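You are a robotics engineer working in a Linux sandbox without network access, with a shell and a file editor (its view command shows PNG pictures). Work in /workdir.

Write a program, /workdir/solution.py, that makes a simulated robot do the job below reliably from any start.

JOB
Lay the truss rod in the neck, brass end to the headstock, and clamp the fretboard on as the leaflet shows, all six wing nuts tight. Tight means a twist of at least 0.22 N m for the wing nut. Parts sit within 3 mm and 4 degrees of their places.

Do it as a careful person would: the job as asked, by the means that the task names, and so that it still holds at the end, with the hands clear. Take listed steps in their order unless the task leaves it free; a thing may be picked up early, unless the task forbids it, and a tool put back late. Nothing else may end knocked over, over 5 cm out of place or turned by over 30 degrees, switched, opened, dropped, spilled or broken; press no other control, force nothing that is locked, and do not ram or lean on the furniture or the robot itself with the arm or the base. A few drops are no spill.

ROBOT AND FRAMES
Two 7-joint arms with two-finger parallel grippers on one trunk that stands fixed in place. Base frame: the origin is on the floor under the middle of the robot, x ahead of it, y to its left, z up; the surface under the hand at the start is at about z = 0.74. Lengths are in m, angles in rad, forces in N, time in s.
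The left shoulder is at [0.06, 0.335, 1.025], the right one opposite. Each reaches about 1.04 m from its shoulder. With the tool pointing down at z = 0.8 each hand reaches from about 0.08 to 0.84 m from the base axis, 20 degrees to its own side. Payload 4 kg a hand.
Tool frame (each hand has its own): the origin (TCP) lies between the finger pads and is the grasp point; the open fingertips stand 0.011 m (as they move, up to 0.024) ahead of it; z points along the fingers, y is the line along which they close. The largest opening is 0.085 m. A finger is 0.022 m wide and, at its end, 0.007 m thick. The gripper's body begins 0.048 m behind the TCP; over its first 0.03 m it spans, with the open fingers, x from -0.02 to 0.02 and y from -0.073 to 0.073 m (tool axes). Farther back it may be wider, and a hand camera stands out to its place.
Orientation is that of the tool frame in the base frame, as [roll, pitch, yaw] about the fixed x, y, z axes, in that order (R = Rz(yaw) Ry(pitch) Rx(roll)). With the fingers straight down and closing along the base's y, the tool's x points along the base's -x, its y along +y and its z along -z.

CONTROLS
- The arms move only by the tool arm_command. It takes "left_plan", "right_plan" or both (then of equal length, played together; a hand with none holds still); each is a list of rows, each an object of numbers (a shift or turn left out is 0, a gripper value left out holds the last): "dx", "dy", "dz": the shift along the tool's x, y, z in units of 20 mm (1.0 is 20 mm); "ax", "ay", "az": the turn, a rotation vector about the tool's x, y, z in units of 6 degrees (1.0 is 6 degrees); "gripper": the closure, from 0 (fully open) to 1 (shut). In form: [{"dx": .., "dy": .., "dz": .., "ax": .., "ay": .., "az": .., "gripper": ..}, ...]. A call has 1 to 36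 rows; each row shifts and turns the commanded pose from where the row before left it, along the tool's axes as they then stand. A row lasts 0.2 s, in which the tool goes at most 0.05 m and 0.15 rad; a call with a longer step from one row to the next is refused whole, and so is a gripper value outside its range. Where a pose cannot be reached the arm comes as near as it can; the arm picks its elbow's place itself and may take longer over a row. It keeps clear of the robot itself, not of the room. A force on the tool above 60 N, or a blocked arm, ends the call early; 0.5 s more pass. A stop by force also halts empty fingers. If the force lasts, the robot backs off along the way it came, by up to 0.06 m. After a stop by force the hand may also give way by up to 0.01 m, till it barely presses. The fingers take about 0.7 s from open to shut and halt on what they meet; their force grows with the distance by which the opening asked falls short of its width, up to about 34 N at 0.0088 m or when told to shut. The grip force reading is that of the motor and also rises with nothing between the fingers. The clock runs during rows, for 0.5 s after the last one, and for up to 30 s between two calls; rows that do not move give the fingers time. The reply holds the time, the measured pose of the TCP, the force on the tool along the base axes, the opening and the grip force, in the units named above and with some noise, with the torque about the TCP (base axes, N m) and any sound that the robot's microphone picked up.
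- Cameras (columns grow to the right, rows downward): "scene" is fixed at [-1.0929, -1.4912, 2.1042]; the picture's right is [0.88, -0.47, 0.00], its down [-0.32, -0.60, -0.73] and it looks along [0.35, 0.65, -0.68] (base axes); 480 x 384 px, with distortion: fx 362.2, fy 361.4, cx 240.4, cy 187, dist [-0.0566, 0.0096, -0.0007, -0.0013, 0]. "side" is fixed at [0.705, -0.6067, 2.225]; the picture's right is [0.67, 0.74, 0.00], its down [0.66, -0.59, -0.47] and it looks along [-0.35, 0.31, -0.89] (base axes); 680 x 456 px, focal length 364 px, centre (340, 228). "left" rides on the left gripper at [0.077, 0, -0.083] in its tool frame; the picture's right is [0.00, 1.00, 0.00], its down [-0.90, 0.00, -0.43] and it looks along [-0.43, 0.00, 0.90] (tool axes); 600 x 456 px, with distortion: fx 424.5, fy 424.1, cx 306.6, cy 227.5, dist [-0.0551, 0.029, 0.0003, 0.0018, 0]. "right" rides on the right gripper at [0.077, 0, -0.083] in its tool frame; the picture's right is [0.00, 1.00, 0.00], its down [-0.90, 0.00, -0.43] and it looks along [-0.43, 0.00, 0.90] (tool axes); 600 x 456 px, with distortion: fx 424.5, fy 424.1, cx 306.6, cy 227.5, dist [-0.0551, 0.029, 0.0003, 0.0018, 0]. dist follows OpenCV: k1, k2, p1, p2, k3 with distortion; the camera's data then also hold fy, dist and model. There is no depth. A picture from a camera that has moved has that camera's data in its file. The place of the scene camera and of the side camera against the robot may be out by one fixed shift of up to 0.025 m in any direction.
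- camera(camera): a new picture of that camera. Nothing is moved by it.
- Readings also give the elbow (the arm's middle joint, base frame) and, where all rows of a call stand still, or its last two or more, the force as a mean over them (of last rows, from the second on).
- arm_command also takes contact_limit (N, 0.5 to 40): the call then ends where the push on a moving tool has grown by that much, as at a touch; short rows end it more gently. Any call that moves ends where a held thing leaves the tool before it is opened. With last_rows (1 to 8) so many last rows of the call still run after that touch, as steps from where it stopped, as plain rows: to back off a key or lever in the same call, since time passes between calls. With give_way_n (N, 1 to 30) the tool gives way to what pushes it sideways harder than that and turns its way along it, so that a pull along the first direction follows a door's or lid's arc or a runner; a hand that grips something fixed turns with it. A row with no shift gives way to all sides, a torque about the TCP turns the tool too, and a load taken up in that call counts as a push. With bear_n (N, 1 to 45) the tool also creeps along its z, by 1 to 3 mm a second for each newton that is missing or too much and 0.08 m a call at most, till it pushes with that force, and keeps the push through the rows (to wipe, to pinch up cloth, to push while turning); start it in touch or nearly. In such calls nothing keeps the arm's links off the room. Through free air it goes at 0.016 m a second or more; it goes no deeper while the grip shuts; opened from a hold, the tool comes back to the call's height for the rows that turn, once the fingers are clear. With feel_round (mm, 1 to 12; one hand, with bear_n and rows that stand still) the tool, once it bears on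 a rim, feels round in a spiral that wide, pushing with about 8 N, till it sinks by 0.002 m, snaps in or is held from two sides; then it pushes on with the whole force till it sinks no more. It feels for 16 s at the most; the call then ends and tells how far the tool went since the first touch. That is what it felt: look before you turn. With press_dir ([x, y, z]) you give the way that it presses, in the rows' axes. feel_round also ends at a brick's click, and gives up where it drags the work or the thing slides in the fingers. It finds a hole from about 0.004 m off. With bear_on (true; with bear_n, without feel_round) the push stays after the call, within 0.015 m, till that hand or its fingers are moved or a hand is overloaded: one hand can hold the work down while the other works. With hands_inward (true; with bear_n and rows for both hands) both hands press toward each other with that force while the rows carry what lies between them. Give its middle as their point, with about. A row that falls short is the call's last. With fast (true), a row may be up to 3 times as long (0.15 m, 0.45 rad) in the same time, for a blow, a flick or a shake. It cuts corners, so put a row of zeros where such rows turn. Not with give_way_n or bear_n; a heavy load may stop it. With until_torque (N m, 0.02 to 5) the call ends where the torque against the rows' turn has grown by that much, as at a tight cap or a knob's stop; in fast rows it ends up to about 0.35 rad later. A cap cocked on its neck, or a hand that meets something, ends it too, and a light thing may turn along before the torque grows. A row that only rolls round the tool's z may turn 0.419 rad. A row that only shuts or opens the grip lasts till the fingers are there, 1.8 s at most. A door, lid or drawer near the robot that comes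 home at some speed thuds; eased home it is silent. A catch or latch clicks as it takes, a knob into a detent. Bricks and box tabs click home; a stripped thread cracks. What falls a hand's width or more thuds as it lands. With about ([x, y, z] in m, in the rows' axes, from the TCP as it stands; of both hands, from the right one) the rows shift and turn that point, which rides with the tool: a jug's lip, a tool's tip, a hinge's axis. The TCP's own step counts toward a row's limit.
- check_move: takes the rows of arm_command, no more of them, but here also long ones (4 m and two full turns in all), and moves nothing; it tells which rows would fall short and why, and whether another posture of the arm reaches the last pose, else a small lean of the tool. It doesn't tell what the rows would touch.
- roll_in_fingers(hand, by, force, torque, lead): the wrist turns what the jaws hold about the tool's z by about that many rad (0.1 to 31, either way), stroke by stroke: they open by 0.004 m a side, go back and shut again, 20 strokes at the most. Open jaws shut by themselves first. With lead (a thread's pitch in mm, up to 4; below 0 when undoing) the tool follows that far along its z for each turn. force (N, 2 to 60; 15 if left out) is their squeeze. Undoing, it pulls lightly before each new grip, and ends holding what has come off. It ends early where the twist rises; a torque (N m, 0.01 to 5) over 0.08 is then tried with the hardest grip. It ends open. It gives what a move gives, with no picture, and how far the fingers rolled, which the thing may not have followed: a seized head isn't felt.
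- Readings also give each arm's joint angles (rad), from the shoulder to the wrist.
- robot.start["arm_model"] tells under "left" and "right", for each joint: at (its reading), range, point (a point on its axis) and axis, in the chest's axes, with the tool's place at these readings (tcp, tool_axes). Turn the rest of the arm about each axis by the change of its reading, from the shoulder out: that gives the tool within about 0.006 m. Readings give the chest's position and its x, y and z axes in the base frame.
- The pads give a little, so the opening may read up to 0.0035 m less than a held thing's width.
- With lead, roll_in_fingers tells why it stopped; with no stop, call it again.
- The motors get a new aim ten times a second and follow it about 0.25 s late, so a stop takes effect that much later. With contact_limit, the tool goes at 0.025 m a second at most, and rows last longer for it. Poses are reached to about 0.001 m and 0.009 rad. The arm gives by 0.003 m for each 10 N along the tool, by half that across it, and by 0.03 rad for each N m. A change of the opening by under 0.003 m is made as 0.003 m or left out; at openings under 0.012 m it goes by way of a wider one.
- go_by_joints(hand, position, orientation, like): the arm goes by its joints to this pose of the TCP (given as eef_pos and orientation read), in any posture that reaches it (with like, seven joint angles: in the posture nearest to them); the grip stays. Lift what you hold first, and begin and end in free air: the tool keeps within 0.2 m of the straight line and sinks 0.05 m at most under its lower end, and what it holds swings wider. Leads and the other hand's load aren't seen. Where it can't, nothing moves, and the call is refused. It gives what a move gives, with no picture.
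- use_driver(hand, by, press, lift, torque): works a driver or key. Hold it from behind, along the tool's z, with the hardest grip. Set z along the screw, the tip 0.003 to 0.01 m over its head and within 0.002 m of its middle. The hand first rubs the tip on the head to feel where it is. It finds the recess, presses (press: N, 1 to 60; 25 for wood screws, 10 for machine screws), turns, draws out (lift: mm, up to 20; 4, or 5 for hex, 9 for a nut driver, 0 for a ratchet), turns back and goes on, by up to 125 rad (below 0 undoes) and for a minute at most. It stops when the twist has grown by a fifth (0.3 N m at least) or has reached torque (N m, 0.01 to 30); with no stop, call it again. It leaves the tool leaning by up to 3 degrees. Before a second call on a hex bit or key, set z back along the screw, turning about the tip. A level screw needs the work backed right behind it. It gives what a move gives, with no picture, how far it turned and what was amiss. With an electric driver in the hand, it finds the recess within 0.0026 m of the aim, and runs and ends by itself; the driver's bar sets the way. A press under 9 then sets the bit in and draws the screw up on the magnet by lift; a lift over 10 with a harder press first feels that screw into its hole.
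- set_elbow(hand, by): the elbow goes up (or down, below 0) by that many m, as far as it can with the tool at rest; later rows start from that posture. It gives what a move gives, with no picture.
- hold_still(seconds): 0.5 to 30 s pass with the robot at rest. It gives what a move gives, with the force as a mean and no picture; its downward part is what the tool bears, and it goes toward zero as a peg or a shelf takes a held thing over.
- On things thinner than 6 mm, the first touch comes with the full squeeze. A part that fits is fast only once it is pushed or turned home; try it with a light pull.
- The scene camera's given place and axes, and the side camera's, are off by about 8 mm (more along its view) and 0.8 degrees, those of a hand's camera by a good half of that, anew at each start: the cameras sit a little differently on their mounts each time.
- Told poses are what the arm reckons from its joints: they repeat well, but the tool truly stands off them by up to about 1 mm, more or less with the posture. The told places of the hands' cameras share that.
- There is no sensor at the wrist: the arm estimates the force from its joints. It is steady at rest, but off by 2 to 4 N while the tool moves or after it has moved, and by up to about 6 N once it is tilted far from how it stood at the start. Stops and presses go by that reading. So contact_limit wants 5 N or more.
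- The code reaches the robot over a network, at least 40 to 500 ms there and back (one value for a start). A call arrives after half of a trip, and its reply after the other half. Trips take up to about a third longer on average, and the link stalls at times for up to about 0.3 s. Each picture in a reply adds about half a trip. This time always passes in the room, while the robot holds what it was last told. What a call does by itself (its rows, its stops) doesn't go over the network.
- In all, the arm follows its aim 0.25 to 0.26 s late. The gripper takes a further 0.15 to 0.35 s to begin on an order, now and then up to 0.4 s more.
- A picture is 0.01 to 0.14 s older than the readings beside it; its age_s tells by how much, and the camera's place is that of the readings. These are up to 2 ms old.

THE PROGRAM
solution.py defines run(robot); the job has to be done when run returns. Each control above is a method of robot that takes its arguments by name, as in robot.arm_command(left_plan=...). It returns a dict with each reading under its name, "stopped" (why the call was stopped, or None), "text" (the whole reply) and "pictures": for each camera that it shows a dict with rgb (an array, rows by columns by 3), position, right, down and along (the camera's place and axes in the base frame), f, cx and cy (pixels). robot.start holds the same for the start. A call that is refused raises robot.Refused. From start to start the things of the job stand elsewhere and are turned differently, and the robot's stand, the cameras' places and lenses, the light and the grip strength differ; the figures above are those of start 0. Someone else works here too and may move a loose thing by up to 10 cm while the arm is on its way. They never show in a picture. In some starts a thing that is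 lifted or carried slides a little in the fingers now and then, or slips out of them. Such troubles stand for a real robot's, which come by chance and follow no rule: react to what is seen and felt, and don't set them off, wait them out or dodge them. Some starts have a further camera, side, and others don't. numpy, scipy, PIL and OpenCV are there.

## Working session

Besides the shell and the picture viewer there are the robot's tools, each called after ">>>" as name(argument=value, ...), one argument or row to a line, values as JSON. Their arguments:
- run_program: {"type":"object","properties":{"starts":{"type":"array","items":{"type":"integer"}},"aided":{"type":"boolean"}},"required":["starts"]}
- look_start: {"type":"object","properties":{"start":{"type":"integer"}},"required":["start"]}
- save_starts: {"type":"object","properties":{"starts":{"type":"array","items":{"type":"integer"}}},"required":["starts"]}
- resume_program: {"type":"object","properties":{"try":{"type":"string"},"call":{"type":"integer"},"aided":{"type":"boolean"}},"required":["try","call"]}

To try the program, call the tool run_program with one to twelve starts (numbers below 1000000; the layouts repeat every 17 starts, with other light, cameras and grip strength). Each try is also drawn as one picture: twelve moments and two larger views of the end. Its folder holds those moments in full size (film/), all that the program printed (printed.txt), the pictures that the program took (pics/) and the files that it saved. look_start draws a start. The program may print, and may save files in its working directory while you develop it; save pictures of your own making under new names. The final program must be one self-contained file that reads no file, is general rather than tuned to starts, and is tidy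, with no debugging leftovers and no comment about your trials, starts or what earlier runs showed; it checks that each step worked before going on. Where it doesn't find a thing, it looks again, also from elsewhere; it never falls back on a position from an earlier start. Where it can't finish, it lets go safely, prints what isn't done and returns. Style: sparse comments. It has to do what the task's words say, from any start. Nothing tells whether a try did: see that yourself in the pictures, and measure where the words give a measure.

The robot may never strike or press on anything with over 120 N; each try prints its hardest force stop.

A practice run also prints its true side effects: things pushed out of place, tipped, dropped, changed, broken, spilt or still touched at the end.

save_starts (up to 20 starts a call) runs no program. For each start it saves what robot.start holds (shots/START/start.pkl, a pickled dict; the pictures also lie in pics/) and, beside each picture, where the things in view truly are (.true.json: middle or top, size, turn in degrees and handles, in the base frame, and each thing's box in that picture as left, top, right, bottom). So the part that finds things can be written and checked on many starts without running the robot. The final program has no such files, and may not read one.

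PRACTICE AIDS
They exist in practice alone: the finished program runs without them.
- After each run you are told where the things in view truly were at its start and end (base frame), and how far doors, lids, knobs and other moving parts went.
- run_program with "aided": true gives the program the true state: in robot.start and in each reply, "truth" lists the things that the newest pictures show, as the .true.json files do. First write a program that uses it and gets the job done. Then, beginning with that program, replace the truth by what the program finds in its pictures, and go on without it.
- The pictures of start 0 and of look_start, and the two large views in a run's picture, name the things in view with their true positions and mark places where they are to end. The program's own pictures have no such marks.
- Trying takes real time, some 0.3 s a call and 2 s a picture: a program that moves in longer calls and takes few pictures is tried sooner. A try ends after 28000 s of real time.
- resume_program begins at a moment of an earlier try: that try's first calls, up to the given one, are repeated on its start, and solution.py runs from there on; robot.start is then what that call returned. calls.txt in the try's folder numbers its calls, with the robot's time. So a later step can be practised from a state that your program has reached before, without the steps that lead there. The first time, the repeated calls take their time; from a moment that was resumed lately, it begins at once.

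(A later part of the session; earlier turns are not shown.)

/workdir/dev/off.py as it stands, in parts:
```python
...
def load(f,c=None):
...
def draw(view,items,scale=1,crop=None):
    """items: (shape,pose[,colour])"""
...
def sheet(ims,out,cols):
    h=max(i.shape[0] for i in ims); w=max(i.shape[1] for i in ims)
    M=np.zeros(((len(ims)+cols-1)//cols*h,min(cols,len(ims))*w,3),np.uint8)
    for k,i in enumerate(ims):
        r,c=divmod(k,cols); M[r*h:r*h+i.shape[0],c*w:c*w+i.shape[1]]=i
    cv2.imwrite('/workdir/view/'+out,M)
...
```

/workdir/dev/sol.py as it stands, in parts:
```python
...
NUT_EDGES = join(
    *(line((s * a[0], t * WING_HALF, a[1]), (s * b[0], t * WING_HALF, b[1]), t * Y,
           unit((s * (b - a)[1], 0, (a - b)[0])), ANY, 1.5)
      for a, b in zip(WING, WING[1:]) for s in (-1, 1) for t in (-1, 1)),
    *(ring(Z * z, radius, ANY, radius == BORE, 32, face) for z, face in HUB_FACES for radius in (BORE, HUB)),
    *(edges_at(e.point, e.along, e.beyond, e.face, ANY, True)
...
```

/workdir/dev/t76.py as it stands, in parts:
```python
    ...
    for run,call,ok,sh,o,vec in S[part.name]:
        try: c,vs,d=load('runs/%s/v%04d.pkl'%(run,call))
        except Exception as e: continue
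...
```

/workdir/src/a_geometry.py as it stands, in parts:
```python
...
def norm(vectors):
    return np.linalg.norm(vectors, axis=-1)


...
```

>>> run_program(
  starts=[67,68,69,70,71,72,73,74,75,76,77,78],
)

```text
start 67: the program ran to its end; ended at 2222 s after 1079 calls; force stops 0; side effects: none; picture: runs/064_start67/film.png
truly, at the start (base frame, m): blue truss rod middle [0.751, 0.33, 0.745], turned -90.0 degrees; slotted rosewood fretboard middle [0.679, 0.296, 0.76], turned -92.0 degrees; long maple caul middle [0.678, -0.252, 0.752], turned -89.0 degrees; brass locating pin middle [0.6, -0.292, 0.766], turned -90.0 degrees; brass locating pin middle [0.6, -0.348, 0.766], turned -90.0 degrees; red clamp bar middle [0.751, -0.054, 0.746], turned -1.0 degrees; red clamp bar middle [0.744, -0.223, 0.746], turned 4.0 degrees; red clamp bar middle [0.878, -0.202, 0.746], turned -86.0 degrees; wing nut middle [0.57, -0.458, 0.748], turned -24.0 degrees; wing nut middle [0.404, -0.128, 0.748], turned 46.0 degrees; wing nut middle [0.805, -0.193, 0.748], turned -107.0 degrees; wing nut middle [0.788, -0.334, 0.748], turned 95.0 degrees; wing nut middle [0.846, -0.325, 0.748], turned -168.0 degrees; wing nut board middle [0.552, -0.32, 0.75], turned -90.0 degrees; neck clamping jig middle [0.557, 0.14, 0.79], turned -90.0 degrees
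truly, at the end (base frame, m): blue truss rod middle [0.557, 0.064, 0.783], turned -90.0 degrees; slotted rosewood fretboard middle [0.557, 0.055, 0.791], turned -90.0 degrees; long maple caul middle [0.557, 0.054, 0.806], turned -90.0 degrees; red clamp bar middle [0.558, -0.095, 0.824], turned -90.0 degrees; red clamp bar middle [0.558, 0.055, 0.824], turned -89.0 degrees; red clamp bar middle [0.557, 0.205, 0.824], turned -89.0 degrees; wing nut middle [0.604, 0.205, 0.84], turned 28.0 degrees; wing nut middle [0.51, -0.095, 0.84], turned 119.0 degrees; wing nut middle [0.604, -0.095, 0.84], turned -84.0 degrees; wing nut middle [0.604, 0.055, 0.84], turned 51.0 degrees; wing nut middle [0.51, 0.055, 0.84], turned 69.0 degrees; wing nut middle [0.51, 0.205, 0.84], turned -102.0 degrees; short tone bar middle [0.432, -0.658, 0.747], turned 2.0 degrees; long tone bar middle [0.442, -0.702, 0.747], turned -1.0 degrees; short brace middle [0.567, -0.614, 0.745], turned 0.0 degrees; short brace middle [0.587, -0.658, 0.745], turned 3.0 degrees
Setback: the wing nut has moved. [400]
Setback: the wing nut slipped out of the fingers. [621]
Setback: the wing nut slipped out of the fingers. [680]
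END t=2222 calls 1079 done [1079]

start 68: the program ran to its end; ended at 2166 s after 1033 calls; force stops 0; side effects: none; picture: runs/064_start68/film.png
truly, at the start (base frame, m): blue truss rod middle [0.773, 0.376, 0.745], turned -89.0 degrees; slotted rosewood fretboard middle [0.697, 0.354, 0.76], turned -86.0 degrees; long maple caul middle [0.689, -0.137, 0.752], turned -92.0 degrees; brass locating pin middle [0.604, -0.231, 0.766], turned -88.0 degrees; brass locating pin middle [0.606, -0.287, 0.766], turned -88.0 degrees; red clamp bar middle [0.758, 0.031, 0.746], turned -8.0 degrees; red clamp bar middle [0.759, -0.156, 0.746], turned 0.0 degrees; red clamp bar middle [0.879, -0.212, 0.746], turned 5.0 degrees; wing nut middle [0.433, -0.005, 0.748], turned -54.0 degrees; wing nut middle [0.694, -0.403, 0.748], turned 45.0 degrees; wing nut middle [0.761, -0.27, 0.748], turned 4.0 degrees; wing nut middle [0.32, -0.107, 0.748], turned -87.0 degrees; wing nut middle [0.545, -0.194, 0.757], turned -39.0 degrees; wing nut middle [0.774, -0.331, 0.748], turned 120.0 degrees; neck clamping jig middle [0.557, 0.19, 0.79], turned -90.0 degrees; wing nut board middle [0.557, -0.261, 0.75], turned -88.0 degrees
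truly, at the end (base frame, m): blue truss rod middle [0.557, 0.114, 0.783], turned -90.0 degrees; slotted rosewood fretboard middle [0.557, 0.105, 0.791], turned -90.0 degrees; long maple caul middle [0.558, 0.105, 0.806], turned -90.0 degrees; red clamp bar middle [0.558, -0.045, 0.824], turned -90.0 degrees; red clamp bar middle [0.556, 0.106, 0.824], turned -91.0 degrees; red clamp bar middle [0.557, 0.254, 0.824], turned -90.0 degrees; wing nut middle [0.51, -0.045, 0.84], turned -45.0 degrees; wing nut middle [0.604, 0.255, 0.84], turned 40.0 degrees; wing nut middle [0.604, 0.105, 0.84], turned 28.0 degrees; wing nut middle [0.51, 0.105, 0.84], turned 63.0 degrees; wing nut middle [0.604, -0.045, 0.84], turned 81.0 degrees; wing nut middle [0.51, 0.255, 0.84], turned 79.0 degrees; short tone bar middle [0.432, -0.608, 0.747], turned 2.0 degrees; long tone bar middle [0.442, -0.652, 0.747], turned -1.0 degrees; short brace middle [0.567, -0.564, 0.745], turned 0.0 degrees; red-marked cross brace middle [0.497, -0.698, 0.747], turned 0.0 degrees
Setback: the right hand was stopped on its way: the arm fell short. [144]
Setback: the wing nut is not where it was. [553]
END t=2166 calls 1033 done [1033]

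start 69: the program ran to its end; ended at 1711 s after 732 calls; force stops 0; side effects: none; picture: runs/064_start69/film.png
truly, at the start (base frame, m): blue truss rod middle [0.75, 0.329, 0.745], turned -89.0 degrees; slotted rosewood fretboard middle [0.679, 0.37, 0.76], turned -89.0 degrees; long maple caul middle [0.682, -0.139, 0.752], turned -91.0 degrees; brass locating pin middle [0.58, -0.224, 0.766], turned -86.0 degrees; brass locating pin middle [0.584, -0.28, 0.766], turned -86.0 degrees; red clamp bar middle [0.757, 0.01, 0.746], turned 0.0 degrees; red clamp bar middle [0.773, -0.173, 0.746], turned 179.0 degrees; red clamp bar middle [0.781, -0.378, 0.746], turned 164.0 degrees; wing nut middle [0.587, -0.412, 0.748], turned -131.0 degrees; wing nut middle [0.387, -0.269, 0.748], turned 166.0 degrees; wing nut middle [0.38, -0.386, 0.748], turned -76.0 degrees; wing nut middle [0.516, -0.24, 0.757], turned 133.0 degrees; wing nut middle [0.747, -0.063, 0.75], turned 80.0 degrees; wing nut middle [0.919, -0.142, 0.748], turned -78.0 degrees; neck clamping jig middle [0.557, 0.19, 0.79], turned -90.0 degrees; wing nut board middle [0.534, -0.256, 0.75], turned -86.0 degrees
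truly, at the end (base frame, m): blue truss rod middle [0.557, 0.114, 0.783], turned -90.0 degrees; slotted rosewood fretboard middle [0.557, 0.106, 0.791], turned -90.0 degrees; long maple caul middle [0.558, 0.107, 0.806], turned -90.0 degrees; red clamp bar middle [0.558, -0.045, 0.824], turned 90.0 degrees; red clamp bar middle [0.557, 0.104, 0.824], turned 90.0 degrees; red clamp bar middle [0.558, 0.255, 0.824], turned 90.0 degrees; wing nut middle [0.587, -0.412, 0.748], turned -131.0 degrees; wing nut middle [0.663, 0.338, 0.759], turned 17.0 degrees; short tone bar middle [0.432, -0.608, 0.747], turned 2.0 degrees; long tone bar middle [0.442, -0.652, 0.747], turned -1.0 degrees; short brace middle [0.567, -0.564, 0.745], turned 0.0 degrees; red-marked cross brace middle [0.497, -0.698, 0.747], turned 0.0 degrees; short brace middle [0.587, -0.608, 0.745], turned 3.0 degrees; short brace middle [0.607, -0.652, 0.745], turned -2.0 degrees; hardware board middle [0.562, 0.835, 0.75], turned -90.0 degrees; fretboard rest middle [0.679, 0.37, 0.748], turned -89.0 degrees
Setback: a wing nut has slid in the fingers. [675]
Setback: the left hand has no free way. [679]
Setback: the left hand has no free way. [683]
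Setback: the left hand has no free way. [687]
Setback: the left hand has no free way. [691]
Setback: the left hand has no free way. [695]
Setback: the left hand has no free way. [699]
Setback: the left hand has no free way. [703]
Setback: the left hand has no free way. [707]
Setback: the left hand has no free way. [711]
Setback: the left hand has no free way. [715]
Setback: the left hand has no free way. [719]
END t=1710 calls 732 NOT DONE 13 [732]

start 70: the program ran to its end; ended at 2261 s after 1049 calls; force stops 0; side effects: none; picture: runs/064_start70/film.png
truly, at the start (base frame, m): blue truss rod middle [0.767, 0.288, 0.745], turned -88.0 degrees; slotted rosewood fretboard middle [0.69, 0.287, 0.76], turned -95.0 degrees; long maple caul middle [0.674, -0.21, 0.752], turned -92.0 degrees; brass locating pin middle [0.6, -0.292, 0.766], turned -90.0 degrees; brass locating pin middle [0.6, -0.348, 0.766], turned -90.0 degrees; red clamp bar middle [0.748, -0.031, 0.746], turned 7.0 degrees; red clamp bar middle [0.9, -0.296, 0.746], turned -169.0 degrees; red clamp bar middle [0.817, -0.347, 0.746], turned -26.0 degrees; wing nut middle [0.502, -0.462, 0.748], turned 50.0 degrees; wing nut middle [0.416, -0.381, 0.748], turned 71.0 degrees; wing nut middle [0.753, -0.461, 0.748], turned 152.0 degrees; wing nut middle [0.743, -0.194, 0.748], turned 116.0 degrees; wing nut middle [0.369, -0.216, 0.748], turned -84.0 degrees; wing nut middle [0.666, -0.502, 0.748], turned -155.0 degrees; neck clamping jig middle [0.557, 0.14, 0.79], turned -90.0 degrees; wing nut board middle [0.552, -0.32, 0.75], turned -90.0 degrees
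truly, at the end (base frame, m): blue truss rod middle [0.557, 0.064, 0.783], turned -90.0 degrees; slotted rosewood fretboard middle [0.556, 0.055, 0.791], turned -90.0 degrees; long maple caul middle [0.557, 0.055, 0.806], turned -90.0 degrees; red clamp bar middle [0.557, -0.094, 0.824], turned 90.0 degrees; red clamp bar middle [0.557, 0.206, 0.824], turned -90.0 degrees; red clamp bar middle [0.557, 0.056, 0.824], turned -89.0 degrees; wing nut middle [0.603, 0.205, 0.84], turned -157.0 degrees; wing nut middle [0.509, 0.055, 0.84], turned -103.0 degrees; wing nut middle [0.603, 0.055, 0.84], turned -164.0 degrees; wing nut middle [0.603, -0.095, 0.84], turned 96.0 degrees; wing nut middle [0.509, -0.095, 0.84], turned -45.0 degrees; wing nut middle [0.509, 0.205, 0.84], turned 80.0 degrees; short tone bar middle [0.432, -0.658, 0.747], turned 2.0 degrees; long tone bar middle [0.442, -0.702, 0.747], turned -1.0 degrees; red-marked cross brace middle [0.497, -0.748, 0.747], turned 0.0 degrees; hardware board middle [0.562, 0.785, 0.75], turned -90.0 degrees
Setback: the clamp bar slipped out of the fingers. [292]
Setback: the wing nut slipped out of the fingers. [521]
Setback: the wing nut slipped out of the fingers. [646]
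END t=2261 calls 1049 done [1049]

start 71: the program ran to its end; ended at 2529 s after 996 calls; force stops 0; side effects: none; picture: runs/064_start71/film.png
truly, at the start (base frame, m): blue truss rod middle [0.753, 0.327, 0.745], turned -90.0 degrees; slotted rosewood fretboard middle [0.679, 0.334, 0.76], turned -88.0 degrees; long maple caul middle [0.667, -0.153, 0.752], turned -91.0 degrees; brass locating pin middle [0.563, -0.274, 0.766], turned -82.0 degrees; brass locating pin middle [0.571, -0.329, 0.766], turned -82.0 degrees; red clamp bar middle [0.756, 0.029, 0.746], turned 0.0 degrees; red clamp bar middle [0.727, -0.183, 0.746], turned -4.0 degrees; red clamp bar middle [0.818, -0.298, 0.746], turned 138.0 degrees; wing nut middle [0.389, -0.119, 0.748], turned -82.0 degrees; wing nut middle [0.501, -0.237, 0.757], turned -87.0 degrees; wing nut middle [0.837, -0.185, 0.748], turned -112.0 degrees; wing nut middle [0.514, -0.364, 0.757], turned 114.0 degrees; wing nut middle [0.787, -0.19, 0.748], turned 105.0 degrees; wing nut board middle [0.52, -0.308, 0.75], turned -82.0 degrees; short brace middle [0.567, -0.564, 0.745], turned 0.0 degrees; neck clamping jig middle [0.557, 0.19, 0.79], turned -90.0 degrees
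truly, at the end (base frame, m): blue truss rod middle [0.557, 0.114, 0.783], turned -90.0 degrees; slotted rosewood fretboard middle [0.556, 0.106, 0.791], turned -90.0 degrees; long maple caul middle [0.558, 0.106, 0.806], turned -90.0 degrees; red clamp bar middle [0.557, -0.045, 0.824], turned 90.0 degrees; red clamp bar middle [0.556, 0.105, 0.824], turned -89.0 degrees; red clamp bar middle [0.558, 0.255, 0.824], turned 90.0 degrees; wing nut middle [0.51, -0.045, 0.84], turned -57.0 degrees; wing nut middle [0.604, -0.045, 0.84], turned 84.0 degrees; wing nut middle [0.51, 0.255, 0.84], turned 86.0 degrees; wing nut middle [0.604, 0.105, 0.84], turned 26.0 degrees; wing nut middle [0.604, 0.255, 0.84], turned -139.0 degrees; wing nut middle [0.51, 0.105, 0.84], turned 69.0 degrees; short tone bar middle [0.432, -0.608, 0.747], turned 2.0 degrees; long tone bar middle [0.442, -0.652, 0.747], turned -1.0 degrees; short brace middle [0.567, -0.564, 0.745], turned 0.0 degrees; red-marked cross brace middle [0.497, -0.698, 0.747], turned 0.0 degrees
Setback: the right hand was stopped on its way: the arm fell short. [209]
Setback: the wing nut slipped out of the fingers. [711]
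END t=2529 calls 996 done [996]

start 72: the program ran to its end; ended at 2191 s after 938 calls; force stops 0; side effects: none; picture: runs/064_start72/film.png
truly, at the start (base frame, m): blue truss rod middle [0.746, 0.335, 0.745], turned -92.0 degrees; slotted rosewood fretboard middle [0.679, 0.375, 0.76], turned -91.0 degrees; long maple caul middle [0.674, -0.137, 0.752], turned -89.0 degrees; brass locating pin middle [0.6, -0.242, 0.766], turned -90.0 degrees; brass locating pin middle [0.6, -0.298, 0.766], turned -90.0 degrees; red clamp bar middle [0.757, 0.033, 0.746], turned -178.0 degrees; red clamp bar middle [0.892, -0.2, 0.746], turned -130.0 degrees; red clamp bar middle [0.889, -0.343, 0.746], turned -117.0 degrees; wing nut middle [0.598, -0.445, 0.748], turned -92.0 degrees; wing nut middle [0.532, -0.235, 0.757], turned 3.0 degrees; wing nut middle [0.398, -0.244, 0.748], turned -75.0 degrees; wing nut middle [0.464, -0.416, 0.748], turned 0.0 degrees; wing nut middle [0.738, -0.12, 0.748], turned 106.0 degrees; wing nut middle [0.759, -0.193, 0.748], turned 56.0 degrees; wing nut board middle [0.552, -0.27, 0.75], turned -90.0 degrees; neck clamping jig middle [0.557, 0.19, 0.79], turned -90.0 degrees
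truly, at the end (base frame, m): blue truss rod middle [0.556, 0.114, 0.783], turned -90.0 degrees; slotted rosewood fretboard middle [0.556, 0.105, 0.791], turned -90.0 degrees; long maple caul middle [0.555, 0.105, 0.806], turned -90.0 degrees; red clamp bar middle [0.556, -0.045, 0.824], turned -91.0 degrees; red clamp bar middle [0.556, 0.107, 0.824], turned -90.0 degrees; red clamp bar middle [0.557, 0.256, 0.824], turned -90.0 degrees; wing nut middle [0.603, 0.255, 0.84], turned 46.0 degrees; wing nut middle [0.509, -0.045, 0.84], turned 125.0 degrees; wing nut middle [0.509, 0.105, 0.84], turned -114.0 degrees; wing nut middle [0.509, 0.255, 0.84], turned 93.0 degrees; wing nut middle [0.603, -0.045, 0.84], turned 80.0 degrees; wing nut middle [0.603, 0.105, 0.84], turned 20.0 degrees; short tone bar middle [0.432, -0.608, 0.747], turned 2.0 degrees; long tone bar middle [0.442, -0.652, 0.747], turned -1.0 degrees; red-marked cross brace middle [0.497, -0.698, 0.747], turned 0.0 degrees; black speed knob middle [0.429, 0.811, 0.747], turned -90.0 degrees
END t=2191 calls 938 done [938]

start 73: the program ran to its end; ended at 2260 s after 973 calls; force stops 0; side effects: none; picture: runs/064_start73/film.png
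truly, at the start (base frame, m): blue truss rod middle [0.772, 0.327, 0.745], turned -90.0 degrees; slotted rosewood fretboard middle [0.685, 0.388, 0.76], turned -90.0 degrees; long maple caul middle [0.684, -0.15, 0.752], turned -90.0 degrees; brass locating pin middle [0.591, -0.225, 0.766], turned -89.0 degrees; brass locating pin middle [0.592, -0.281, 0.766], turned -89.0 degrees; red clamp bar middle [0.741, 0.006, 0.746], turned -3.0 degrees; red clamp bar middle [0.813, -0.14, 0.746], turned 91.0 degrees; red clamp bar middle [0.888, -0.305, 0.746], turned 143.0 degrees; wing nut middle [0.396, -0.246, 0.748], turned -1.0 degrees; wing nut middle [0.387, -0.072, 0.748], turned 78.0 degrees; wing nut middle [0.337, -0.133, 0.748], turned -15.0 degrees; wing nut middle [0.764, -0.22, 0.748], turned -138.0 degrees; wing nut middle [0.569, -0.417, 0.748], turned -123.0 degrees; wing nut middle [0.75, -0.298, 0.748], turned -122.0 degrees; wing nut board middle [0.544, -0.254, 0.75], turned -89.0 degrees; neck clamping jig middle [0.557, 0.19, 0.79], turned -90.0 degrees
truly, at the end (base frame, m): blue truss rod middle [0.557, 0.114, 0.783], turned -90.0 degrees; slotted rosewood fretboard middle [0.557, 0.105, 0.791], turned -90.0 degrees; long maple caul middle [0.557, 0.105, 0.806], turned -90.0 degrees; red clamp bar middle [0.558, -0.045, 0.824], turned -90.0 degrees; red clamp bar middle [0.556, 0.106, 0.824], turned 90.0 degrees; red clamp bar middle [0.556, 0.256, 0.824], turned 90.0 degrees; wing nut middle [0.604, 0.105, 0.84], turned 36.0 degrees; wing nut middle [0.51, -0.045, 0.84], turned 134.0 degrees; wing nut middle [0.51, 0.105, 0.84], turned -101.0 degrees; wing nut middle [0.604, -0.045, 0.84], turned 81.0 degrees; wing nut middle [0.604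, 0.255, 0.84], turned -129.0 degrees; wing nut middle [0.51, 0.255, 0.84], turned 100.0 degrees; short tone bar middle [0.432, -0.608, 0.747], turned 2.0 degrees; long tone bar middle [0.442, -0.652, 0.747], turned -1.0 degrees; short brace middle [0.567, -0.564, 0.745], turned 0.0 degrees; red-marked cross brace middle [0.497, -0.698, 0.747], turned 0.0 degrees
Setback: the truss rod does not lie in its place. [93]
Setback: a wing nut has slid in the fingers. [507]
END t=2260 calls 973 done [973]

start 74: the program ran to its end; ended at 1989 s after 962 calls; force stops 0; side effects: none; picture: runs/064_start74/film.png
truly, at the start (base frame, m): blue truss rod middle [0.76, 0.308, 0.745], turned -93.0 degrees; slotted rosewood fretboard middle [0.683, 0.377, 0.76], turned -87.0 degrees; long maple caul middle [0.67, -0.136, 0.752], turned -90.0 degrees; brass locating pin middle [0.596, -0.236, 0.766], turned -88.0 degrees; brass locating pin middle [0.599, -0.292, 0.766], turned -88.0 degrees; red clamp bar middle [0.754, 0.013, 0.746], turned 8.0 degrees; red clamp bar middle [0.738, -0.172, 0.746], turned -6.0 degrees; red clamp bar middle [0.839, -0.245, 0.746], turned -168.0 degrees; wing nut middle [0.388, -0.08, 0.748], turned -91.0 degrees; wing nut middle [0.776, -0.285, 0.748], turned 43.0 degrees; wing nut middle [0.568, -0.398, 0.748], turned 3.0 degrees; wing nut middle [0.498, -0.395, 0.748], turned 9.0 degrees; wing nut middle [0.355, -0.154, 0.748], turned 99.0 degrees; wing nut board middle [0.549, -0.266, 0.75], turned -88.0 degrees; neck clamping jig middle [0.557, 0.19, 0.79], turned -90.0 degrees; short brace middle [0.567, -0.564, 0.745], turned 0.0 degrees
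truly, at the end (base frame, m): slotted rosewood fretboard middle [0.557, 0.105, 0.791], turned -90.0 degrees; long maple caul middle [0.557, 0.106, 0.806], turned -90.0 degrees; red clamp bar middle [0.557, -0.045, 0.824], turned 90.0 degrees; red clamp bar middle [0.556, 0.105, 0.824], turned -90.0 degrees; red clamp bar middle [0.556, 0.255, 0.824], turned -90.0 degrees; wing nut middle [0.51, -0.045, 0.84], turned 131.0 degrees; wing nut middle [0.604, 0.105, 0.84], turned 32.0 degrees; wing nut middle [0.604, 0.255, 0.84], turned 36.0 degrees; wing nut middle [0.51, 0.255, 0.84], turned 88.0 degrees; wing nut middle [0.604, -0.045, 0.84], turned 79.0 degrees; wing nut middle [0.51, 0.105, 0.84], turned 77.0 degrees; short tone bar middle [0.432, -0.608, 0.747], turned 2.0 degrees; long tone bar middle [0.442, -0.652, 0.747], turned -1.0 degrees; short brace middle [0.567, -0.564, 0.745], turned 0.0 degrees; red-marked cross brace middle [0.497, -0.698, 0.747], turned 0.0 degrees; short brace middle [0.587, -0.608, 0.745], turned 3.0 degrees
Setback: the wing nut is not where it was. [375]
END t=1989 calls 962 done [962]

start 75: the program ran to its end; ended at 2084 s after 988 calls; force stops 0; side effects: none; picture: runs/064_start75/film.png
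truly, at the start (base frame, m): blue truss rod middle [0.74, 0.205, 0.745], turned -91.0 degrees; slotted rosewood fretboard middle [0.681, 0.29, 0.76], turned -90.0 degrees; long maple caul middle [0.686, -0.235, 0.752], turned -88.0 degrees; brass locating pin middle [0.6, -0.342, 0.766], turned -90.0 degrees; brass locating pin middle [0.6, -0.398, 0.766], turned -90.0 degrees; red clamp bar middle [0.754, -0.118, 0.746], turned -3.0 degrees; red clamp bar middle [0.839, -0.243, 0.746], turned -89.0 degrees; red clamp bar middle [0.503, -0.522, 0.746], turned -88.0 degrees; wing nut middle [0.309, -0.333, 0.748], turned 27.0 degrees; wing nut middle [0.399, -0.083, 0.748], turned 151.0 degrees; wing nut middle [0.674, -0.524, 0.748], turned -59.0 degrees; wing nut middle [0.783, -0.369, 0.748], turned 70.0 degrees; wing nut middle [0.791, -0.303, 0.748], turned 160.0 degrees; wing nut middle [0.91, -0.29, 0.748], turned -156.0 degrees; neck clamping jig middle [0.557, 0.09, 0.79], turned -90.0 degrees; wing nut board middle [0.552, -0.37, 0.75], turned -90.0 degrees
truly, at the end (base frame, m): blue truss rod middle [0.557, 0.014, 0.783], turned -90.0 degrees; slotted rosewood fretboard middle [0.556, 0.005, 0.791], turned -90.0 degrees; long maple caul middle [0.556, 0.006, 0.806], turned -90.0 degrees; red clamp bar middle [0.557, -0.145, 0.824], turned -90.0 degrees; red clamp bar middle [0.556, 0.005, 0.824], turned -90.0 degrees; red clamp bar middle [0.557, 0.154, 0.824], turned -90.0 degrees; wing nut middle [0.51, 0.005, 0.84], turned -118.0 degrees; wing nut middle [0.509, -0.145, 0.84], turned -56.0 degrees; wing nut middle [0.604, 0.155, 0.84], turned -152.0 degrees; wing nut middle [0.604, 0.005, 0.84], turned -146.0 degrees; wing nut middle [0.603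, -0.145, 0.84], turned -106.0 degrees; wing nut middle [0.51, 0.155, 0.84], turned 76.0 degrees; black speed knob middle [0.429, 0.711, 0.747], turned -90.0 degrees; short tone bar middle [0.432, -0.708, 0.747], turned 2.0 degrees; black speed knob middle [0.367, 0.723, 0.747], turned -90.0 degrees; short brace middle [0.567, -0.664, 0.745], turned 0.0 degrees
Setback: the jaws closed to 0 mm on the clamp bar. [269]
Setback: the fingers met something on their way to the wing nut. [687]
END t=2084 calls 988 done [988]

start 76: the program ran to its end; ended at 2238 s after 1079 calls; force stops 0; side effects: none; picture: runs/064_start76/film.png
truly, at the start (base frame, m): blue truss rod middle [0.749, 0.447, 0.745], turned -92.0 degrees; slotted rosewood fretboard middle [0.678, 0.454, 0.76], turned -89.0 degrees; long maple caul middle [0.676, -0.084, 0.752], turned -87.0 degrees; brass locating pin middle [0.592, -0.127, 0.766], turned -88.0 degrees; brass locating pin middle [0.594, -0.182, 0.766], turned -88.0 degrees; red clamp bar middle [0.752, 0.149, 0.746], turned 8.0 degrees; red clamp bar middle [0.878, -0.162, 0.746], turned 103.0 degrees; red clamp bar middle [0.9, -0.238, 0.746], turned 103.0 degrees; wing nut middle [0.809, -0.071, 0.748], turned 148.0 degrees; wing nut middle [0.358, 0.126, 0.748], turned -31.0 degrees; wing nut middle [0.47, -0.25, 0.748], turned 13.0 degrees; wing nut middle [0.6, -0.3, 0.748], turned -133.0 degrees; wing nut middle [0.75, -0.221, 0.748], turned 65.0 degrees; neck clamping jig middle [0.557, 0.29, 0.79], turned -90.0 degrees; wing nut board middle [0.545, -0.156, 0.75], turned -88.0 degrees; fretboard rest middle [0.678, 0.454, 0.748], turned -89.0 degrees
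truly, at the end (base frame, m): blue truss rod middle [0.557, 0.215, 0.783], turned -90.0 degrees; slotted rosewood fretboard middle [0.558, 0.206, 0.791], turned -90.0 degrees; long maple caul middle [0.558, 0.206, 0.806], turned -90.0 degrees; red clamp bar middle [0.558, 0.055, 0.824], turned 90.0 degrees; red clamp bar middle [0.558, 0.205, 0.824], turned 90.0 degrees; red clamp bar middle [0.557, 0.356, 0.824], turned -90.0 degrees; wing nut middle [0.604, 0.055, 0.84], turned -137.0 degrees; wing nut middle [0.51, 0.205, 0.84], turned 76.0 degrees; wing nut middle [0.51, 0.055, 0.84], turned 54.0 degrees; wing nut middle [0.51, 0.355, 0.84], turned -87.0 degrees; wing nut middle [0.604, 0.355, 0.84], turned 72.0 degrees; wing nut middle [0.604, 0.205, 0.84], turned -147.0 degrees; long tone bar middle [0.442, -0.552, 0.747], turned -1.0 degrees; short tone bar middle [0.432, -0.508, 0.747], turned 2.0 degrees; red-marked cross brace middle [0.497, -0.598, 0.747], turned 0.0 degrees; short brace middle [0.587, -0.508, 0.745], turned 3.0 degrees
Setback: the clamp bar is not where it was. [298]
Setback: the fingers met something on their way to the wing nut. [583]
Setback: the fingers met something on their way to the wing nut. [860]
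END t=2238 calls 1079 done [1079]

start 77: the program ran to its end; ended at 2137 s after 987 calls; force stops 0; side effects: none; picture: runs/064_start77/film.png
truly, at the start (base frame, m): blue truss rod middle [0.752, 0.134, 0.745], turned -88.0 degrees; slotted rosewood fretboard middle [0.683, 0.141, 0.76], turned -92.0 degrees; long maple caul middle [0.685, -0.334, 0.752], turned -90.0 degrees; brass locating pin middle [0.6, -0.442, 0.766], turned -90.0 degrees; brass locating pin middle [0.6, -0.498, 0.766], turned -90.0 degrees; red clamp bar middle [0.751, -0.197, 0.746], turned 1.0 degrees; red clamp bar middle [0.769, -0.392, 0.746], turned 9.0 degrees; red clamp bar middle [0.918, -0.472, 0.746], turned 164.0 degrees; wing nut middle [0.722, -0.615, 0.748], turned 27.0 degrees; wing nut middle [0.487, -0.375, 0.75], turned -177.0 degrees; wing nut middle [0.571, -0.481, 0.757], turned -62.0 degrees; wing nut middle [0.557, -0.596, 0.748], turned 17.0 degrees; wing nut middle [0.851, -0.572, 0.748], turned 87.0 degrees; wing nut middle [0.445, -0.602, 0.748], turned 69.0 degrees; wing nut board middle [0.552, -0.47, 0.75], turned -90.0 degrees; neck clamping jig middle [0.557, -0.01, 0.79], turned -90.0 degrees
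truly, at the end (base frame, m): blue truss rod middle [0.557, -0.086, 0.783], turned -90.0 degrees; slotted rosewood fretboard middle [0.557, -0.095, 0.791], turned -90.0 degrees; long maple caul middle [0.558, -0.094, 0.806], turned -90.0 degrees; brass locating pin middle [0.569, 0.1, 0.792], turned -37.0 degrees; red clamp bar middle [0.557, -0.245, 0.824], turned -91.0 degrees; red clamp bar middle [0.556, -0.095, 0.824], turned 90.0 degrees; red clamp bar middle [0.557, 0.055, 0.824], turned 89.0 degrees; wing nut middle [0.51, 0.055, 0.84], turned 49.0 degrees; wing nut middle [0.604, 0.055, 0.84], turned 38.0 degrees; wing nut board middle [0.552, -0.47, 0.75], turned -90.0 degrees; hardware board middle [0.562, 0.635, 0.75], turned -90.0 degrees; short tone bar middle [0.432, -0.808, 0.747], turned 2.0 degrees; long tone bar middle [0.442, -0.852, 0.747], turned -1.0 degrees; red-marked cross brace middle [0.497, -0.898, 0.747], turned 0.0 degrees
Setback: the wing nut is not where it was. [594]
END t=2137 calls 987 done [987]

start 78: the program ran to its end; ended at 2077 s after 914 calls; force stops 0; side effects: none; picture: runs/064_start78/film.png
truly, at the start (base frame, m): blue truss rod middle [0.761, 0.236, 0.745], turned -89.0 degrees; slotted rosewood fretboard middle [0.69, 0.275, 0.76], turned -86.0 degrees; long maple caul middle [0.668, -0.257, 0.752], turned -91.0 degrees; brass locating pin middle [0.582, -0.336, 0.766], turned -87.0 degrees; brass locating pin middle [0.584, -0.392, 0.766], turned -87.0 degrees; red clamp bar middle [0.754, -0.082, 0.746], turned -3.0 degrees; red clamp bar middle [0.919, -0.335, 0.746], turned -35.0 degrees; red clamp bar middle [0.548, -0.504, 0.746], turned 78.0 degrees; wing nut middle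 [0.409, -0.048, 0.748], turned -178.0 degrees; wing nut middle [0.363, -0.305, 0.748], turned 60.0 degrees; wing nut middle [0.797, -0.289, 0.748], turned -64.0 degrees; wing nut middle [0.738, -0.237, 0.748], turned 134.0 degrees; wing nut middle [0.734, -0.329, 0.748], turned -72.0 degrees; neck clamping jig middle [0.557, 0.09, 0.79], turned -90.0 degrees; fretboard rest middle [0.69, 0.275, 0.748], turned -86.0 degrees; wing nut board middle [0.535, -0.367, 0.75], turned -87.0 degrees
truly, at the end (base frame, m): blue truss rod middle [0.557, 0.014, 0.783], turned -90.0 degrees; slotted rosewood fretboard middle [0.557, 0.005, 0.791], turned -90.0 degrees; long maple caul middle [0.557, 0.005, 0.806], turned -90.0 degrees; red clamp bar middle [0.557, -0.145, 0.824], turned -90.0 degrees; red clamp bar middle [0.557, 0.005, 0.824], turned -90.0 degrees; red clamp bar middle [0.558, 0.154, 0.824], turned 90.0 degrees; wing nut middle [0.51, -0.145, 0.84], turned 114.0 degrees; wing nut middle [0.51, 0.005, 0.84], turned -124.0 degrees; wing nut middle [0.51, 0.155, 0.84], turned -105.0 degrees; wing nut middle [0.604, 0.005, 0.84], turned -159.0 degrees; wing nut middle [0.604, -0.145, 0.84], turned 65.0 degrees; wing nut middle [0.604, 0.155, 0.84], turned -132.0 degrees; short tone bar middle [0.432, -0.708, 0.747], turned 2.0 degrees; long tone bar middle [0.442, -0.752, 0.747], turned -1.0 degrees; hardware board middle [0.562, 0.735, 0.75], turned -90.0 degrees; wing nut board middle [0.535, -0.366, 0.75], turned -87.0 degrees
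END t=2077 calls 914 done [914]
```

```bash
cd /workdir && tail -42 runs/064_start69/log.txt | cut -c1-240 | uniq | head -34; echo; sed -n 3,10p runs/064_start73/log.txt | cut -c1-240; for r in 68 71; do echo; grep -B4 -A2 "fell short" runs/064_start$r/log.txt | cut -c1-240; done; for r in 75 76; do echo; grep -B3 -A5 "met something" runs/064_start$r/log.txt | cut -c1-240; done; echo; cat runs/064_start*/log.txt | grep "on stud" | awk '{print $5}' | sort -n | tr '\n' ' '
```

```text
   [506] in hand, 1 views: share 0.84 slid 1.1 [-0.3 -0.2 -0.1 -0.   1.7  0. ]
## step 11 run_down call 546 t=1254
  [554] take wing nut [ 929.63 -141.2   748.35] yaw -79.4 tilt 90.0 right: width 39 open 51 lean 54 twist -0.0 stretch 620 cost 3.4 -> goal tilt 0 lean 36 twist 0.6
     got width 38.7
  [574] take wing nut [397.2   -0.12 740.31] yaw -1.7 tilt 0.0 left: width 17 open 29 lean 0 twist 2.4 stretch 478 cost 0.9 -> goal tilt 0 lean 0 twist 0.1
     got width 16.8
   [584] in hand, 1 views: share 0.79 slid 0.4 [-0.   0.1  0.2  0.   0.4 -0. ]
## step 12 run_down call 612 t=1447
  [620] take wing nut [ 389.75 -383.51  748.6 ] yaw -75.9 tilt 90.0 right: width 39 open 51 lean 0 twist 0.4 stretch 324 cost 0.9 -> goal tilt 90 lean 0 twist 0.7
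     got width 38.7
  [640] take wing nut [399.02  85.34 748.29] yaw -1.4 tilt 90.0 right: width 38 open 50 lean 54 twist 1.1 stretch 371 cost 2.7 -> goal tilt 0 lean 36 twist 0.8
     grazed after 1.7 F [ 2.  -2.2 -1.6]
     got width 38.1
  [663] take wing nut [395.62  -0.55 740.29] yaw 146.3 tilt 0.0 left: width 17 open 34 lean 0 twist 0.0 stretch 477 cost 1.1 -> goal tilt 0 lean 0 twist -0.2
     got width 15.9
   [672] in hand, 1 views: share 0.71 slid 3.1 [ 0.7 -0.1  2.5 -0.  -1.2 -0. ]
   [675] in hand, 2 views: share 0.73 slid 2.6 [ 2.4  0.2  0.7 -0.   1.9 -0.1]
Setback: a wing nut has slid in the fingers.
   [679] unwound left [ 0.64  0.57  0.73  1.72 -0.44  1.02 -2.13] -> [ 0.    0.15  0.02  1.9  -0.06  0.26  0.07] at [ 633.  335. 1090.]
Setback: the left hand has no free way.
   [683] unwound left [ 0.01  0.13  0.03  1.85 -0.05  0.32  0.06] -> [-0.    0.15  0.02  1.9  -0.06  0.26  0.07] at [ 633.  335. 1090.]
Setback: the left hand has no free way.
   [687] unwound left [ 0.01  0.13  0.03  1.85 -0.05  0.32  0.06] -> [ 0.    0.15  0.02  1.9  -0.06  0.26  0.07] at [ 633.  335. 1090.]
Setback: the left hand has no free way.
   [691] unwound left [ 0.01  0.13  0.03  1.85 -0.05  0.32  0.06] -> [ 0.    0.15  0.02  1.9  -0.06  0.26  0.07] at [ 632.  335. 1090.]
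Setback: the left hand has no free way.
   [695] unwound left [ 0.01  0.13  0.03  1.85 -0.05  0.32  0.06] -> [-0.    0.15  0.02  1.89 -0.06  0.26  0.07] at [ 634.  335. 1090.]
Setback: the left hand has no free way.
   [699] unwound left [ 0.01  0.13  0.03  1.85 -0.05  0.32  0.06] -> [ 0.    0.15  0.02  1.9  -0.06  0.26  0.07] at [ 633.  335. 1090.]
Setback: the left hand has no free way.
   [703] unwound left [ 0.    0.13  0.02  1.85 -0.05  0.32  0.06] -> [-0.    0.15  0.02  1.9  -0.06  0.26  0.07] at [ 633.  335. 1090.]
Setback: the left hand has no free way.
   [707] unwound left [ 0.01  0.13  0.03  1.85 -0.05  0.32  0.06] -> [ 0.    0.15  0.02  1.9  -0.06  0.26  0.07] at [ 633.  335. 1090.]
Setback: the left hand has no free way.

## step 0 lay_rod call 55 t=95
  [58] take truss rod [772.67 327.27 748.38] yaw 90.3 tilt 0.0 left: width 6 open 18 lean 0 twist 1.6 stretch 714 cost 1.6 -> goal tilt 0 lean 0 twist 1.2
     got width 5.9
   [73] in hand, 3 views: share 1.00 slid 2.2 [-0.2  0.2 -1.   0.  -0.3  0.2]
   [93] seated truss rod False share 0.76 off 8.5 [ 0.2 -2.2  4.1 -1.1  0.  -0.1]
Setback: the truss rod does not lie in its place.
   [96] seated truss rod False share 0.77 off 7.7 [ 0.1 -2.1  3.6 -1.   0.  -0. ]
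   [122] stock boar(547,-254,746) rod(557,113,786) fret(685,383,759) caul(684,-150,750) bar(887,-305,745) bar(812,-141,745) bar(740,5,745) pin(592,-281,765) pin(591,-225,765) nut(569,-417,751) nut(764,-220,751) nut(386,-72,751) nut(750,-299

   [138] in hand, 2 views: share 0.76 slid 1.0 [ 0.  -0.5 -0.7  0.3 -0.7  0.1]
   [142] felt round: moved [ -1.5   -1.09 -11.5 ]
   [142] lowered True: off [0.7 0.2 0.1] F [0.3 4.1 8.4]
   [144] right rows 5 {} -> [564.9  292.9  853.47] lean 25 miss [-0.7  -3.11 -9.   -0.84  0.69  0.52] joints [ 0.81  1.11 -0.32  0.76  0.43  0.9  -0.31] F [-0.6  0.8 -0.1]
Setback: the right hand was stopped on its way: the arm fell short.
   [153] seated pin True share 0.96 off 0.2 [ 0.  -0.1 -0.2  0.   0.  -0. ]
## step 3 put call 154 t=255

   [207] felt round: moved [ 1.4 -2.  -5.2]
   [208] felt round: moved [ 0.6  2.2 -0.9]
   [208] lowered False: off [1.9 0.9 6.5] F [ 2.5 -5.3  6.8]
   [209] right rows 6 {} -> [552.76  83.3  835.27] lean 10 miss [-4.13  2.34 -6.53 -0.36  0.47  0.52] joints [ 0.7   0.92  0.15  1.13 -0.3   1.04  1.11] F [ 2.9 -1.3 -2.4]
Setback: the right hand was stopped on its way: the arm fell short.
   [247] stock boar(523,-308,746) caul(670,-152,751) bar(818,-298,745) bar(727,-183,746) bar(756,29,746) nut(786,-190,751) nut(838,-185,751) nut(390,-119,751) nut(514,-364,751) nut(501,-242,751) nut(380,-385,751)
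  [250] take caul [ 670.29 -151.94  762.9 ] yaw 89.6 tilt 0.0 right: width 50 open 60 lean 10 twist 1.4 stretch 620 cost 1.1 -> goal tilt 0 lean 10 twist 0.9

     got width 38.4
  [682] take wing nut [395.57   0.71 739.8 ] yaw 142.6 tilt 0.0 left: width 17 open 29 lean 0 twist -0.1 stretch 476 cost 0.5 -> goal tilt 0 lean 0 twist 0.1
   [686] stopped: stopped in row 6 (left hand): the force on the tool changed by as much as was asked; the commanded pose now lies on the row's line
Setback: the fingers met something on their way to the wing nut.
   [703] stock boar(556,-369,745) nut(675,-523,751) nut(398,2,751)
  [711] take wing nut [395.8    1.1  739.85] yaw -152.5 tilt 0.0 left: width 17 open 29 lean 0 twist -1.3 stretch 476 cost 0.6 -> goal tilt 0 lean 0 twist 0.1
     got width 16.8
   [720] in hand, 1 views: share 0.94 slid 1.2 [ 0.  -0.7  0.6 -0.   0.9 -0. ]
## step 13 run_down call 748 t=1617

     got width 38.0
  [578] take wing nut [396.84   0.1  740.21] yaw -29.7 tilt 0.0 left: width 17 open 29 lean 0 twist -0.3 stretch 478 cost 0.5 -> goal tilt 0 lean 0 twist 0.2
   [582] stopped: stopped in row 6 (left hand): the force on the tool changed by as much as was asked; the commanded pose now lies on the row's line
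Setback: the fingers met something on their way to the wing nut.
   [599] stock boar(548,-155,746) nut(601,-299,751) nut(470,-248,751) nut(749,-221,751) nut(400,3,751)
  [607] take wing nut [397.83   0.2  740.2 ] yaw -95.8 tilt 0.0 left: width 17 open 29 lean 0 twist 0.9 stretch 478 cost 0.5 -> goal tilt 0 lean 0 twist 0.2
     got width 16.8
   [617] in hand, 1 views: share 0.92 slid 0.4 [-0.4 -0.   0.2  0.  -0.1  0. ]
## step 11 run_down call 645 t=1296
--
     got width 38.8
  [853] take wing nut [397.49  -0.44 739.78] yaw 56.0 tilt 0.0 left: width 17 open 29 lean 0 twist 1.4 stretch 478 cost 0.6 -> goal tilt 0 lean 0 twist 0.0
   [859] stopped: stopped in row 6 (left hand): the force on the tool changed by as much as was asked; the commanded pose now lies on the row's line
Setback: the fingers met something on their way to the wing nut.
   [888] stock boar(549,-156,746) nut(399,0,751)
  [896] take wing nut [397.09  -0.54 740.24] yaw -155.0 tilt 0.0 left: width 17 open 29 lean 0 twist 1.9 stretch 478 cost 0.7 -> goal tilt 0 lean 0 twist 0.0
     got width 16.8
   [906] in hand, 1 views: share 0.91 slid 0.4 [ 0.1  0.  -0.1 -0.  -0.6  0. ]
## step 14 tighten call 934 t=1990

0.74 0.75 0.75 0.76 0.76 0.77 0.78 0.79 0.79 0.80 0.80 0.81 0.81 0.82 0.82 0.82 0.82 0.82 0.82 0.83 0.83 0.83 0.83 0.84 0.84 0.84 0.84 0.84 0.84 0.84 0.85 0.85 0.85 0.85 0.85 0.86 0.86 0.86 0.87 0.87 0.87 0.87 0.87 0.88 0.88 0.88 0.89 0.89 0.89 0.90 0.90 0.91 0.91 0.91 0.91 0.91 0.91 0.92 0.92 0.93 0.93 0.93 0.95 0.95 0.95 0.95 
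```

```bash
cd /workdir && sed -n 139,146p runs/064_start68/calls.txt | cut -c1-420; echo; sed -n 205,211p runs/064_start71/calls.txt | cut -c1-420; echo; cat runs/0{44,50,62,64}_start*/log.txt | grep -B1 -A2 "felt round" | cut -c1-200 | head -80
```

```text
139 210.6 s arm_command
140 213.8 s arm_command
141 216.2 s arm_command
142 234.2 s arm_command
143 236.0 s arm_command
144 237.6 s arm_command
145 238.6 s arm_command
146 240.2 s arm_command

205 411.2 s arm_command
206 413.7 s arm_command
207 418.2 s arm_command
208 435.8 s arm_command
209 438.0 s arm_command
210 439.4 s arm_command
211 441.3 s arm_command

   [248] in hand, 3 views: share 0.84 slid 1.5 [ 0.6 -0.4  0.2  0.1  0.2  0. ]
   [252] felt round: moved [-0.5  0.1 -0.6]
   [253] in hand, 1 views: share 0.97 slid 5.8 [-0.1  0.3  3.9  0.   0.5 -0. ]
   [253] lowered True: off [0.3 0.1 2.9] F [ 0.9 -1.9  6.4]
--
   [1042] in hand, 1 views: share 0.85 slid 2.1 [0.4 0.1 1.1 0.  2.7 0. ]
   [1045] felt round: moved [ 0.1 -0.1 -1.4]
## step 14 tighten call 1071 t=2221
   [1083] stroke: tight False turned 3.27 T 0.39 opening 16.8 height 0.0
--
   [176] stopped: stopped in row 2 (left hand): it sank and bears again, or is held from two sides; the commanded pose is now the measured one
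   [176] felt round: moved [-1.7 -0.  -6.4]
   [177] in hand, 1 views: share 1.00 slid 7.6 [-0.1 -0.5 -0.2 -0.  -1.8  0.1]
   [177] lowered True: off [-1.2 -0.5  3.1] F [-1.4  1.   1.3]
--
   [297] stopped: stopped in row 2 (right hand): it sank and bears again, or is held from two sides; the commanded pose is now the measured one
   [297] felt round: moved [-1.9 -3.6 -9.9]
   [298] stopped: stopped in row 2 (right hand): it sank and bears again, or is held from two sides; the commanded pose is now the measured one
   [298] felt round: moved [  0.9   3.2 -13.9]
   [298] lowered True: off [-1.7  0.6 -0.7] F [ 0.  -3.8  1.7]
   [305] seated clamp bar True share 1.00 off 1.2 [-1.   0.3 -0.6  0.  -0.   0. ]
--
   [134] stopped: stopped in row 2 (right hand): it sank and bears again, or is held from two sides; the commanded pose is now the measured one
   [134] felt round: moved [-1.5 -3.3 -9.6]
   [134] lowered True: off [-1.1 -2.8  0.5] F [0.4 0.9 1.5]
   [141] seated pin True share 0.98 off 0.6 [-0.  -0.  -0.6 -0.  -0.  -0. ]
--
   [164] in hand, 3 views: share 0.74 slid 1.2 [ 0.1  0.1  0.1  0.  -0.1  0.3]
   [176] felt round: moved [-0.2 -0.4 -0.1]
   [177] stopped: stopped in row 2 (left hand): it sank and bears again, or is held from two sides; the commanded pose is now the measured one
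   [177] felt round: moved [-3.3 -0.2 -6.3]
   [178] in hand, 1 views: share 0.68 slid 7.4 [-0.4 -0.3  0.6 -0.   1.6  0.3]
   [178] lowered True: off [-2.2 -0.7  6.6] F [-0.3 -0.2  0.8]
--
   [200] in hand, 3 views: share 0.86 slid 2.9 [ 0.2 -0.4  0.2  0.1  0.5 -0.4]
   [212] felt round: moved [-1.5 -0.1 -0.1]
   [213] stopped: stopped in row 2 (right hand): it sank and bears again, or is held from two sides; the commanded pose is now the measured one
   [213] felt round: moved [ 0.  -1.6 -6.2]
   [214] in hand, 1 views: share 0.97 slid 2.5 [-0.1 -0.1  0.5 -0.   0.5  0.1]
   [214] lowered True: off [-0.8 -1.7 -1.9] F [ 1.5 -0.1  0.4]
--
   [155] in hand, 3 views: share 0.91 slid 1.6 [-0.1  0.6  0.2 -0.1  0.1 -0. ]
   [164] felt round: moved [-0.5 -0.1 -0.2]
   [165] stopped: stopped in row 2 (left hand): it sank and bears again, or is held from two sides; the commanded pose is now the measured one
   [165] felt round: moved [-0.6 -0.3 -6.1]
   [166] in hand, 1 views: share 0.94 slid 5.0 [-0.3  0.   0.2 -0.   1.1 -0.5]
   [166] lowered True: off [ 0.1 -0.3  5.4] F [1.  1.8 0.9]
--
   [134] stopped: stopped in row 2 (right hand): it sank and bears again, or is held from two sides; the commanded pose is now the measured one
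   [134] felt round: moved [ -1.5   1.2 -11.2]
   [134] lowered True: off [-0.8  1.9  1.6] F [-0.3  1.1  3.2]
   [141] seated pin True share 0.94 off 1.4 [ 0.4 -0.2 -1.3 -0.  -0.   0. ]
--
   [160] in hand, 3 views: share 0.88 slid 2.1 [ 0.8 -0.2 -0.2 -0.1  0.2  0. ]
   [172] felt round: moved [ -0.6    0.41 -14.1 ]
   [173] in hand, 1 views: share 1.00 slid 13.6 [-1.   0.2 -0.8 -0.  -3.  -0.5]
   [173] lowered True: off [ 0.1 -1.1  2.7] F [ 1.2 -3.5  6. ]
--
   [215] stopped: stopped in row 2 (right hand): it sank and bears again, or is held from two sides; the commanded pose is now the measured one
   [215] felt round: moved [ -0.9  -2.6 -12.9]
   [216] in hand, 1 views: share 0.93 slid 4.2 [-2.8  0.1  0.3  0.   0.7  0.1]
   [216] lowered True: off [ 0.1 -1.5 -0.8] F [-0.7  0.4 -3.2]
--
   [308] stopped: stopped in row 2 (right hand): it sank and bears again, or is held from two sides; the commanded pose is now the measured one
   [308] felt round: moved [-1.9 -3.2 -9.9]
   [309] stopped: stopped in row 2 (right hand): it sank and bears again, or is held from two sides; the commanded pose is now the measured one
   [309] felt round: moved [-0.1  0.  -0.8]
   [309] lowered False: off [-2.2 -2.8 13.2] F [ 0.4  1.  -1.5]
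   [310] right rows 7 {} -> [549.09 204.16 868.13] lean 27 miss [ -2.91  -0.8  -17.72  -0.74   1.01   0.48] joints [ 1.41  1.19  1.21  1.   -0.8   1.09 -0.55] F [ -3.6   2.1 -20. ]
--
   [718] in hand, 1 views: share 0.88 slid 1.4 [-0.2 -0.4  0.2 -0.   2.2  0. ]
   [721] felt round: moved [ 0.4  0.4 -2. ]
## step 13 run_down call 747 t=1918
  [755] take wing nut [ 669.42 -511.48  748.24] yaw -154.4 tilt 90.0 right: width 39 open 51 lean 54 twist -1.3 stretch 502 cost 2.3 -> goal tilt 0 lean 36 twist 0.6
--
   [790] in hand, 1 views: share 0.95 slid 1.0 [ 0.9 -0.1  0.5 -0.   0.6 -0. ]
   [793] felt round: moved [-1.9 -0.7 -3.9]
## step 12 run_down call 819 t=1953
  [827] take wing nut [ 439.01 -333.36  748.22] yaw -172.4 tilt 90.0 left: width 39 open 51 lean 54 twist 0.6 stretch 528 cost 2.2 -> goal tilt 0 lean 36 twist 0.6
--
```

```bash
cd /workdir && grep -c "met something" runs/0{44,50,62}_start*/log.txt | grep -v ":0"; cat > dev/t78.py <<'E'
from off import *
import os
ims=[]
for run,a,b in (('064_start75',676,711),('064_start76',572,607),('064_start76',847,896)):
    ks=[k for k in range(a,b+1) if os.path.exists('runs/%s/v%04d.pkl'%(run,k))]
    ks=ks[:3]+ks[-2:]
    for k in ks:
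        c,vs,d=load('runs/%s/v%04d.pkl'%(run,k)); v=vs[0]
        p=min((p for n,p,f in d['things'] if n=='wing nut'),key=lambda p:norm(p[:2,3]-(397,0)))
        im=draw(v,[(NUT_EDGES,p)],2,(np.array([397,0,750.]),75)); cv2.putText(im,'%s %d'%(run[-2:],k),(4,16),0,.5,(0,0,255),1); ims.append(im)
sheet(ims,'a.png',5)
E
python3 dev/t78.py
```

```text
(no output)
```

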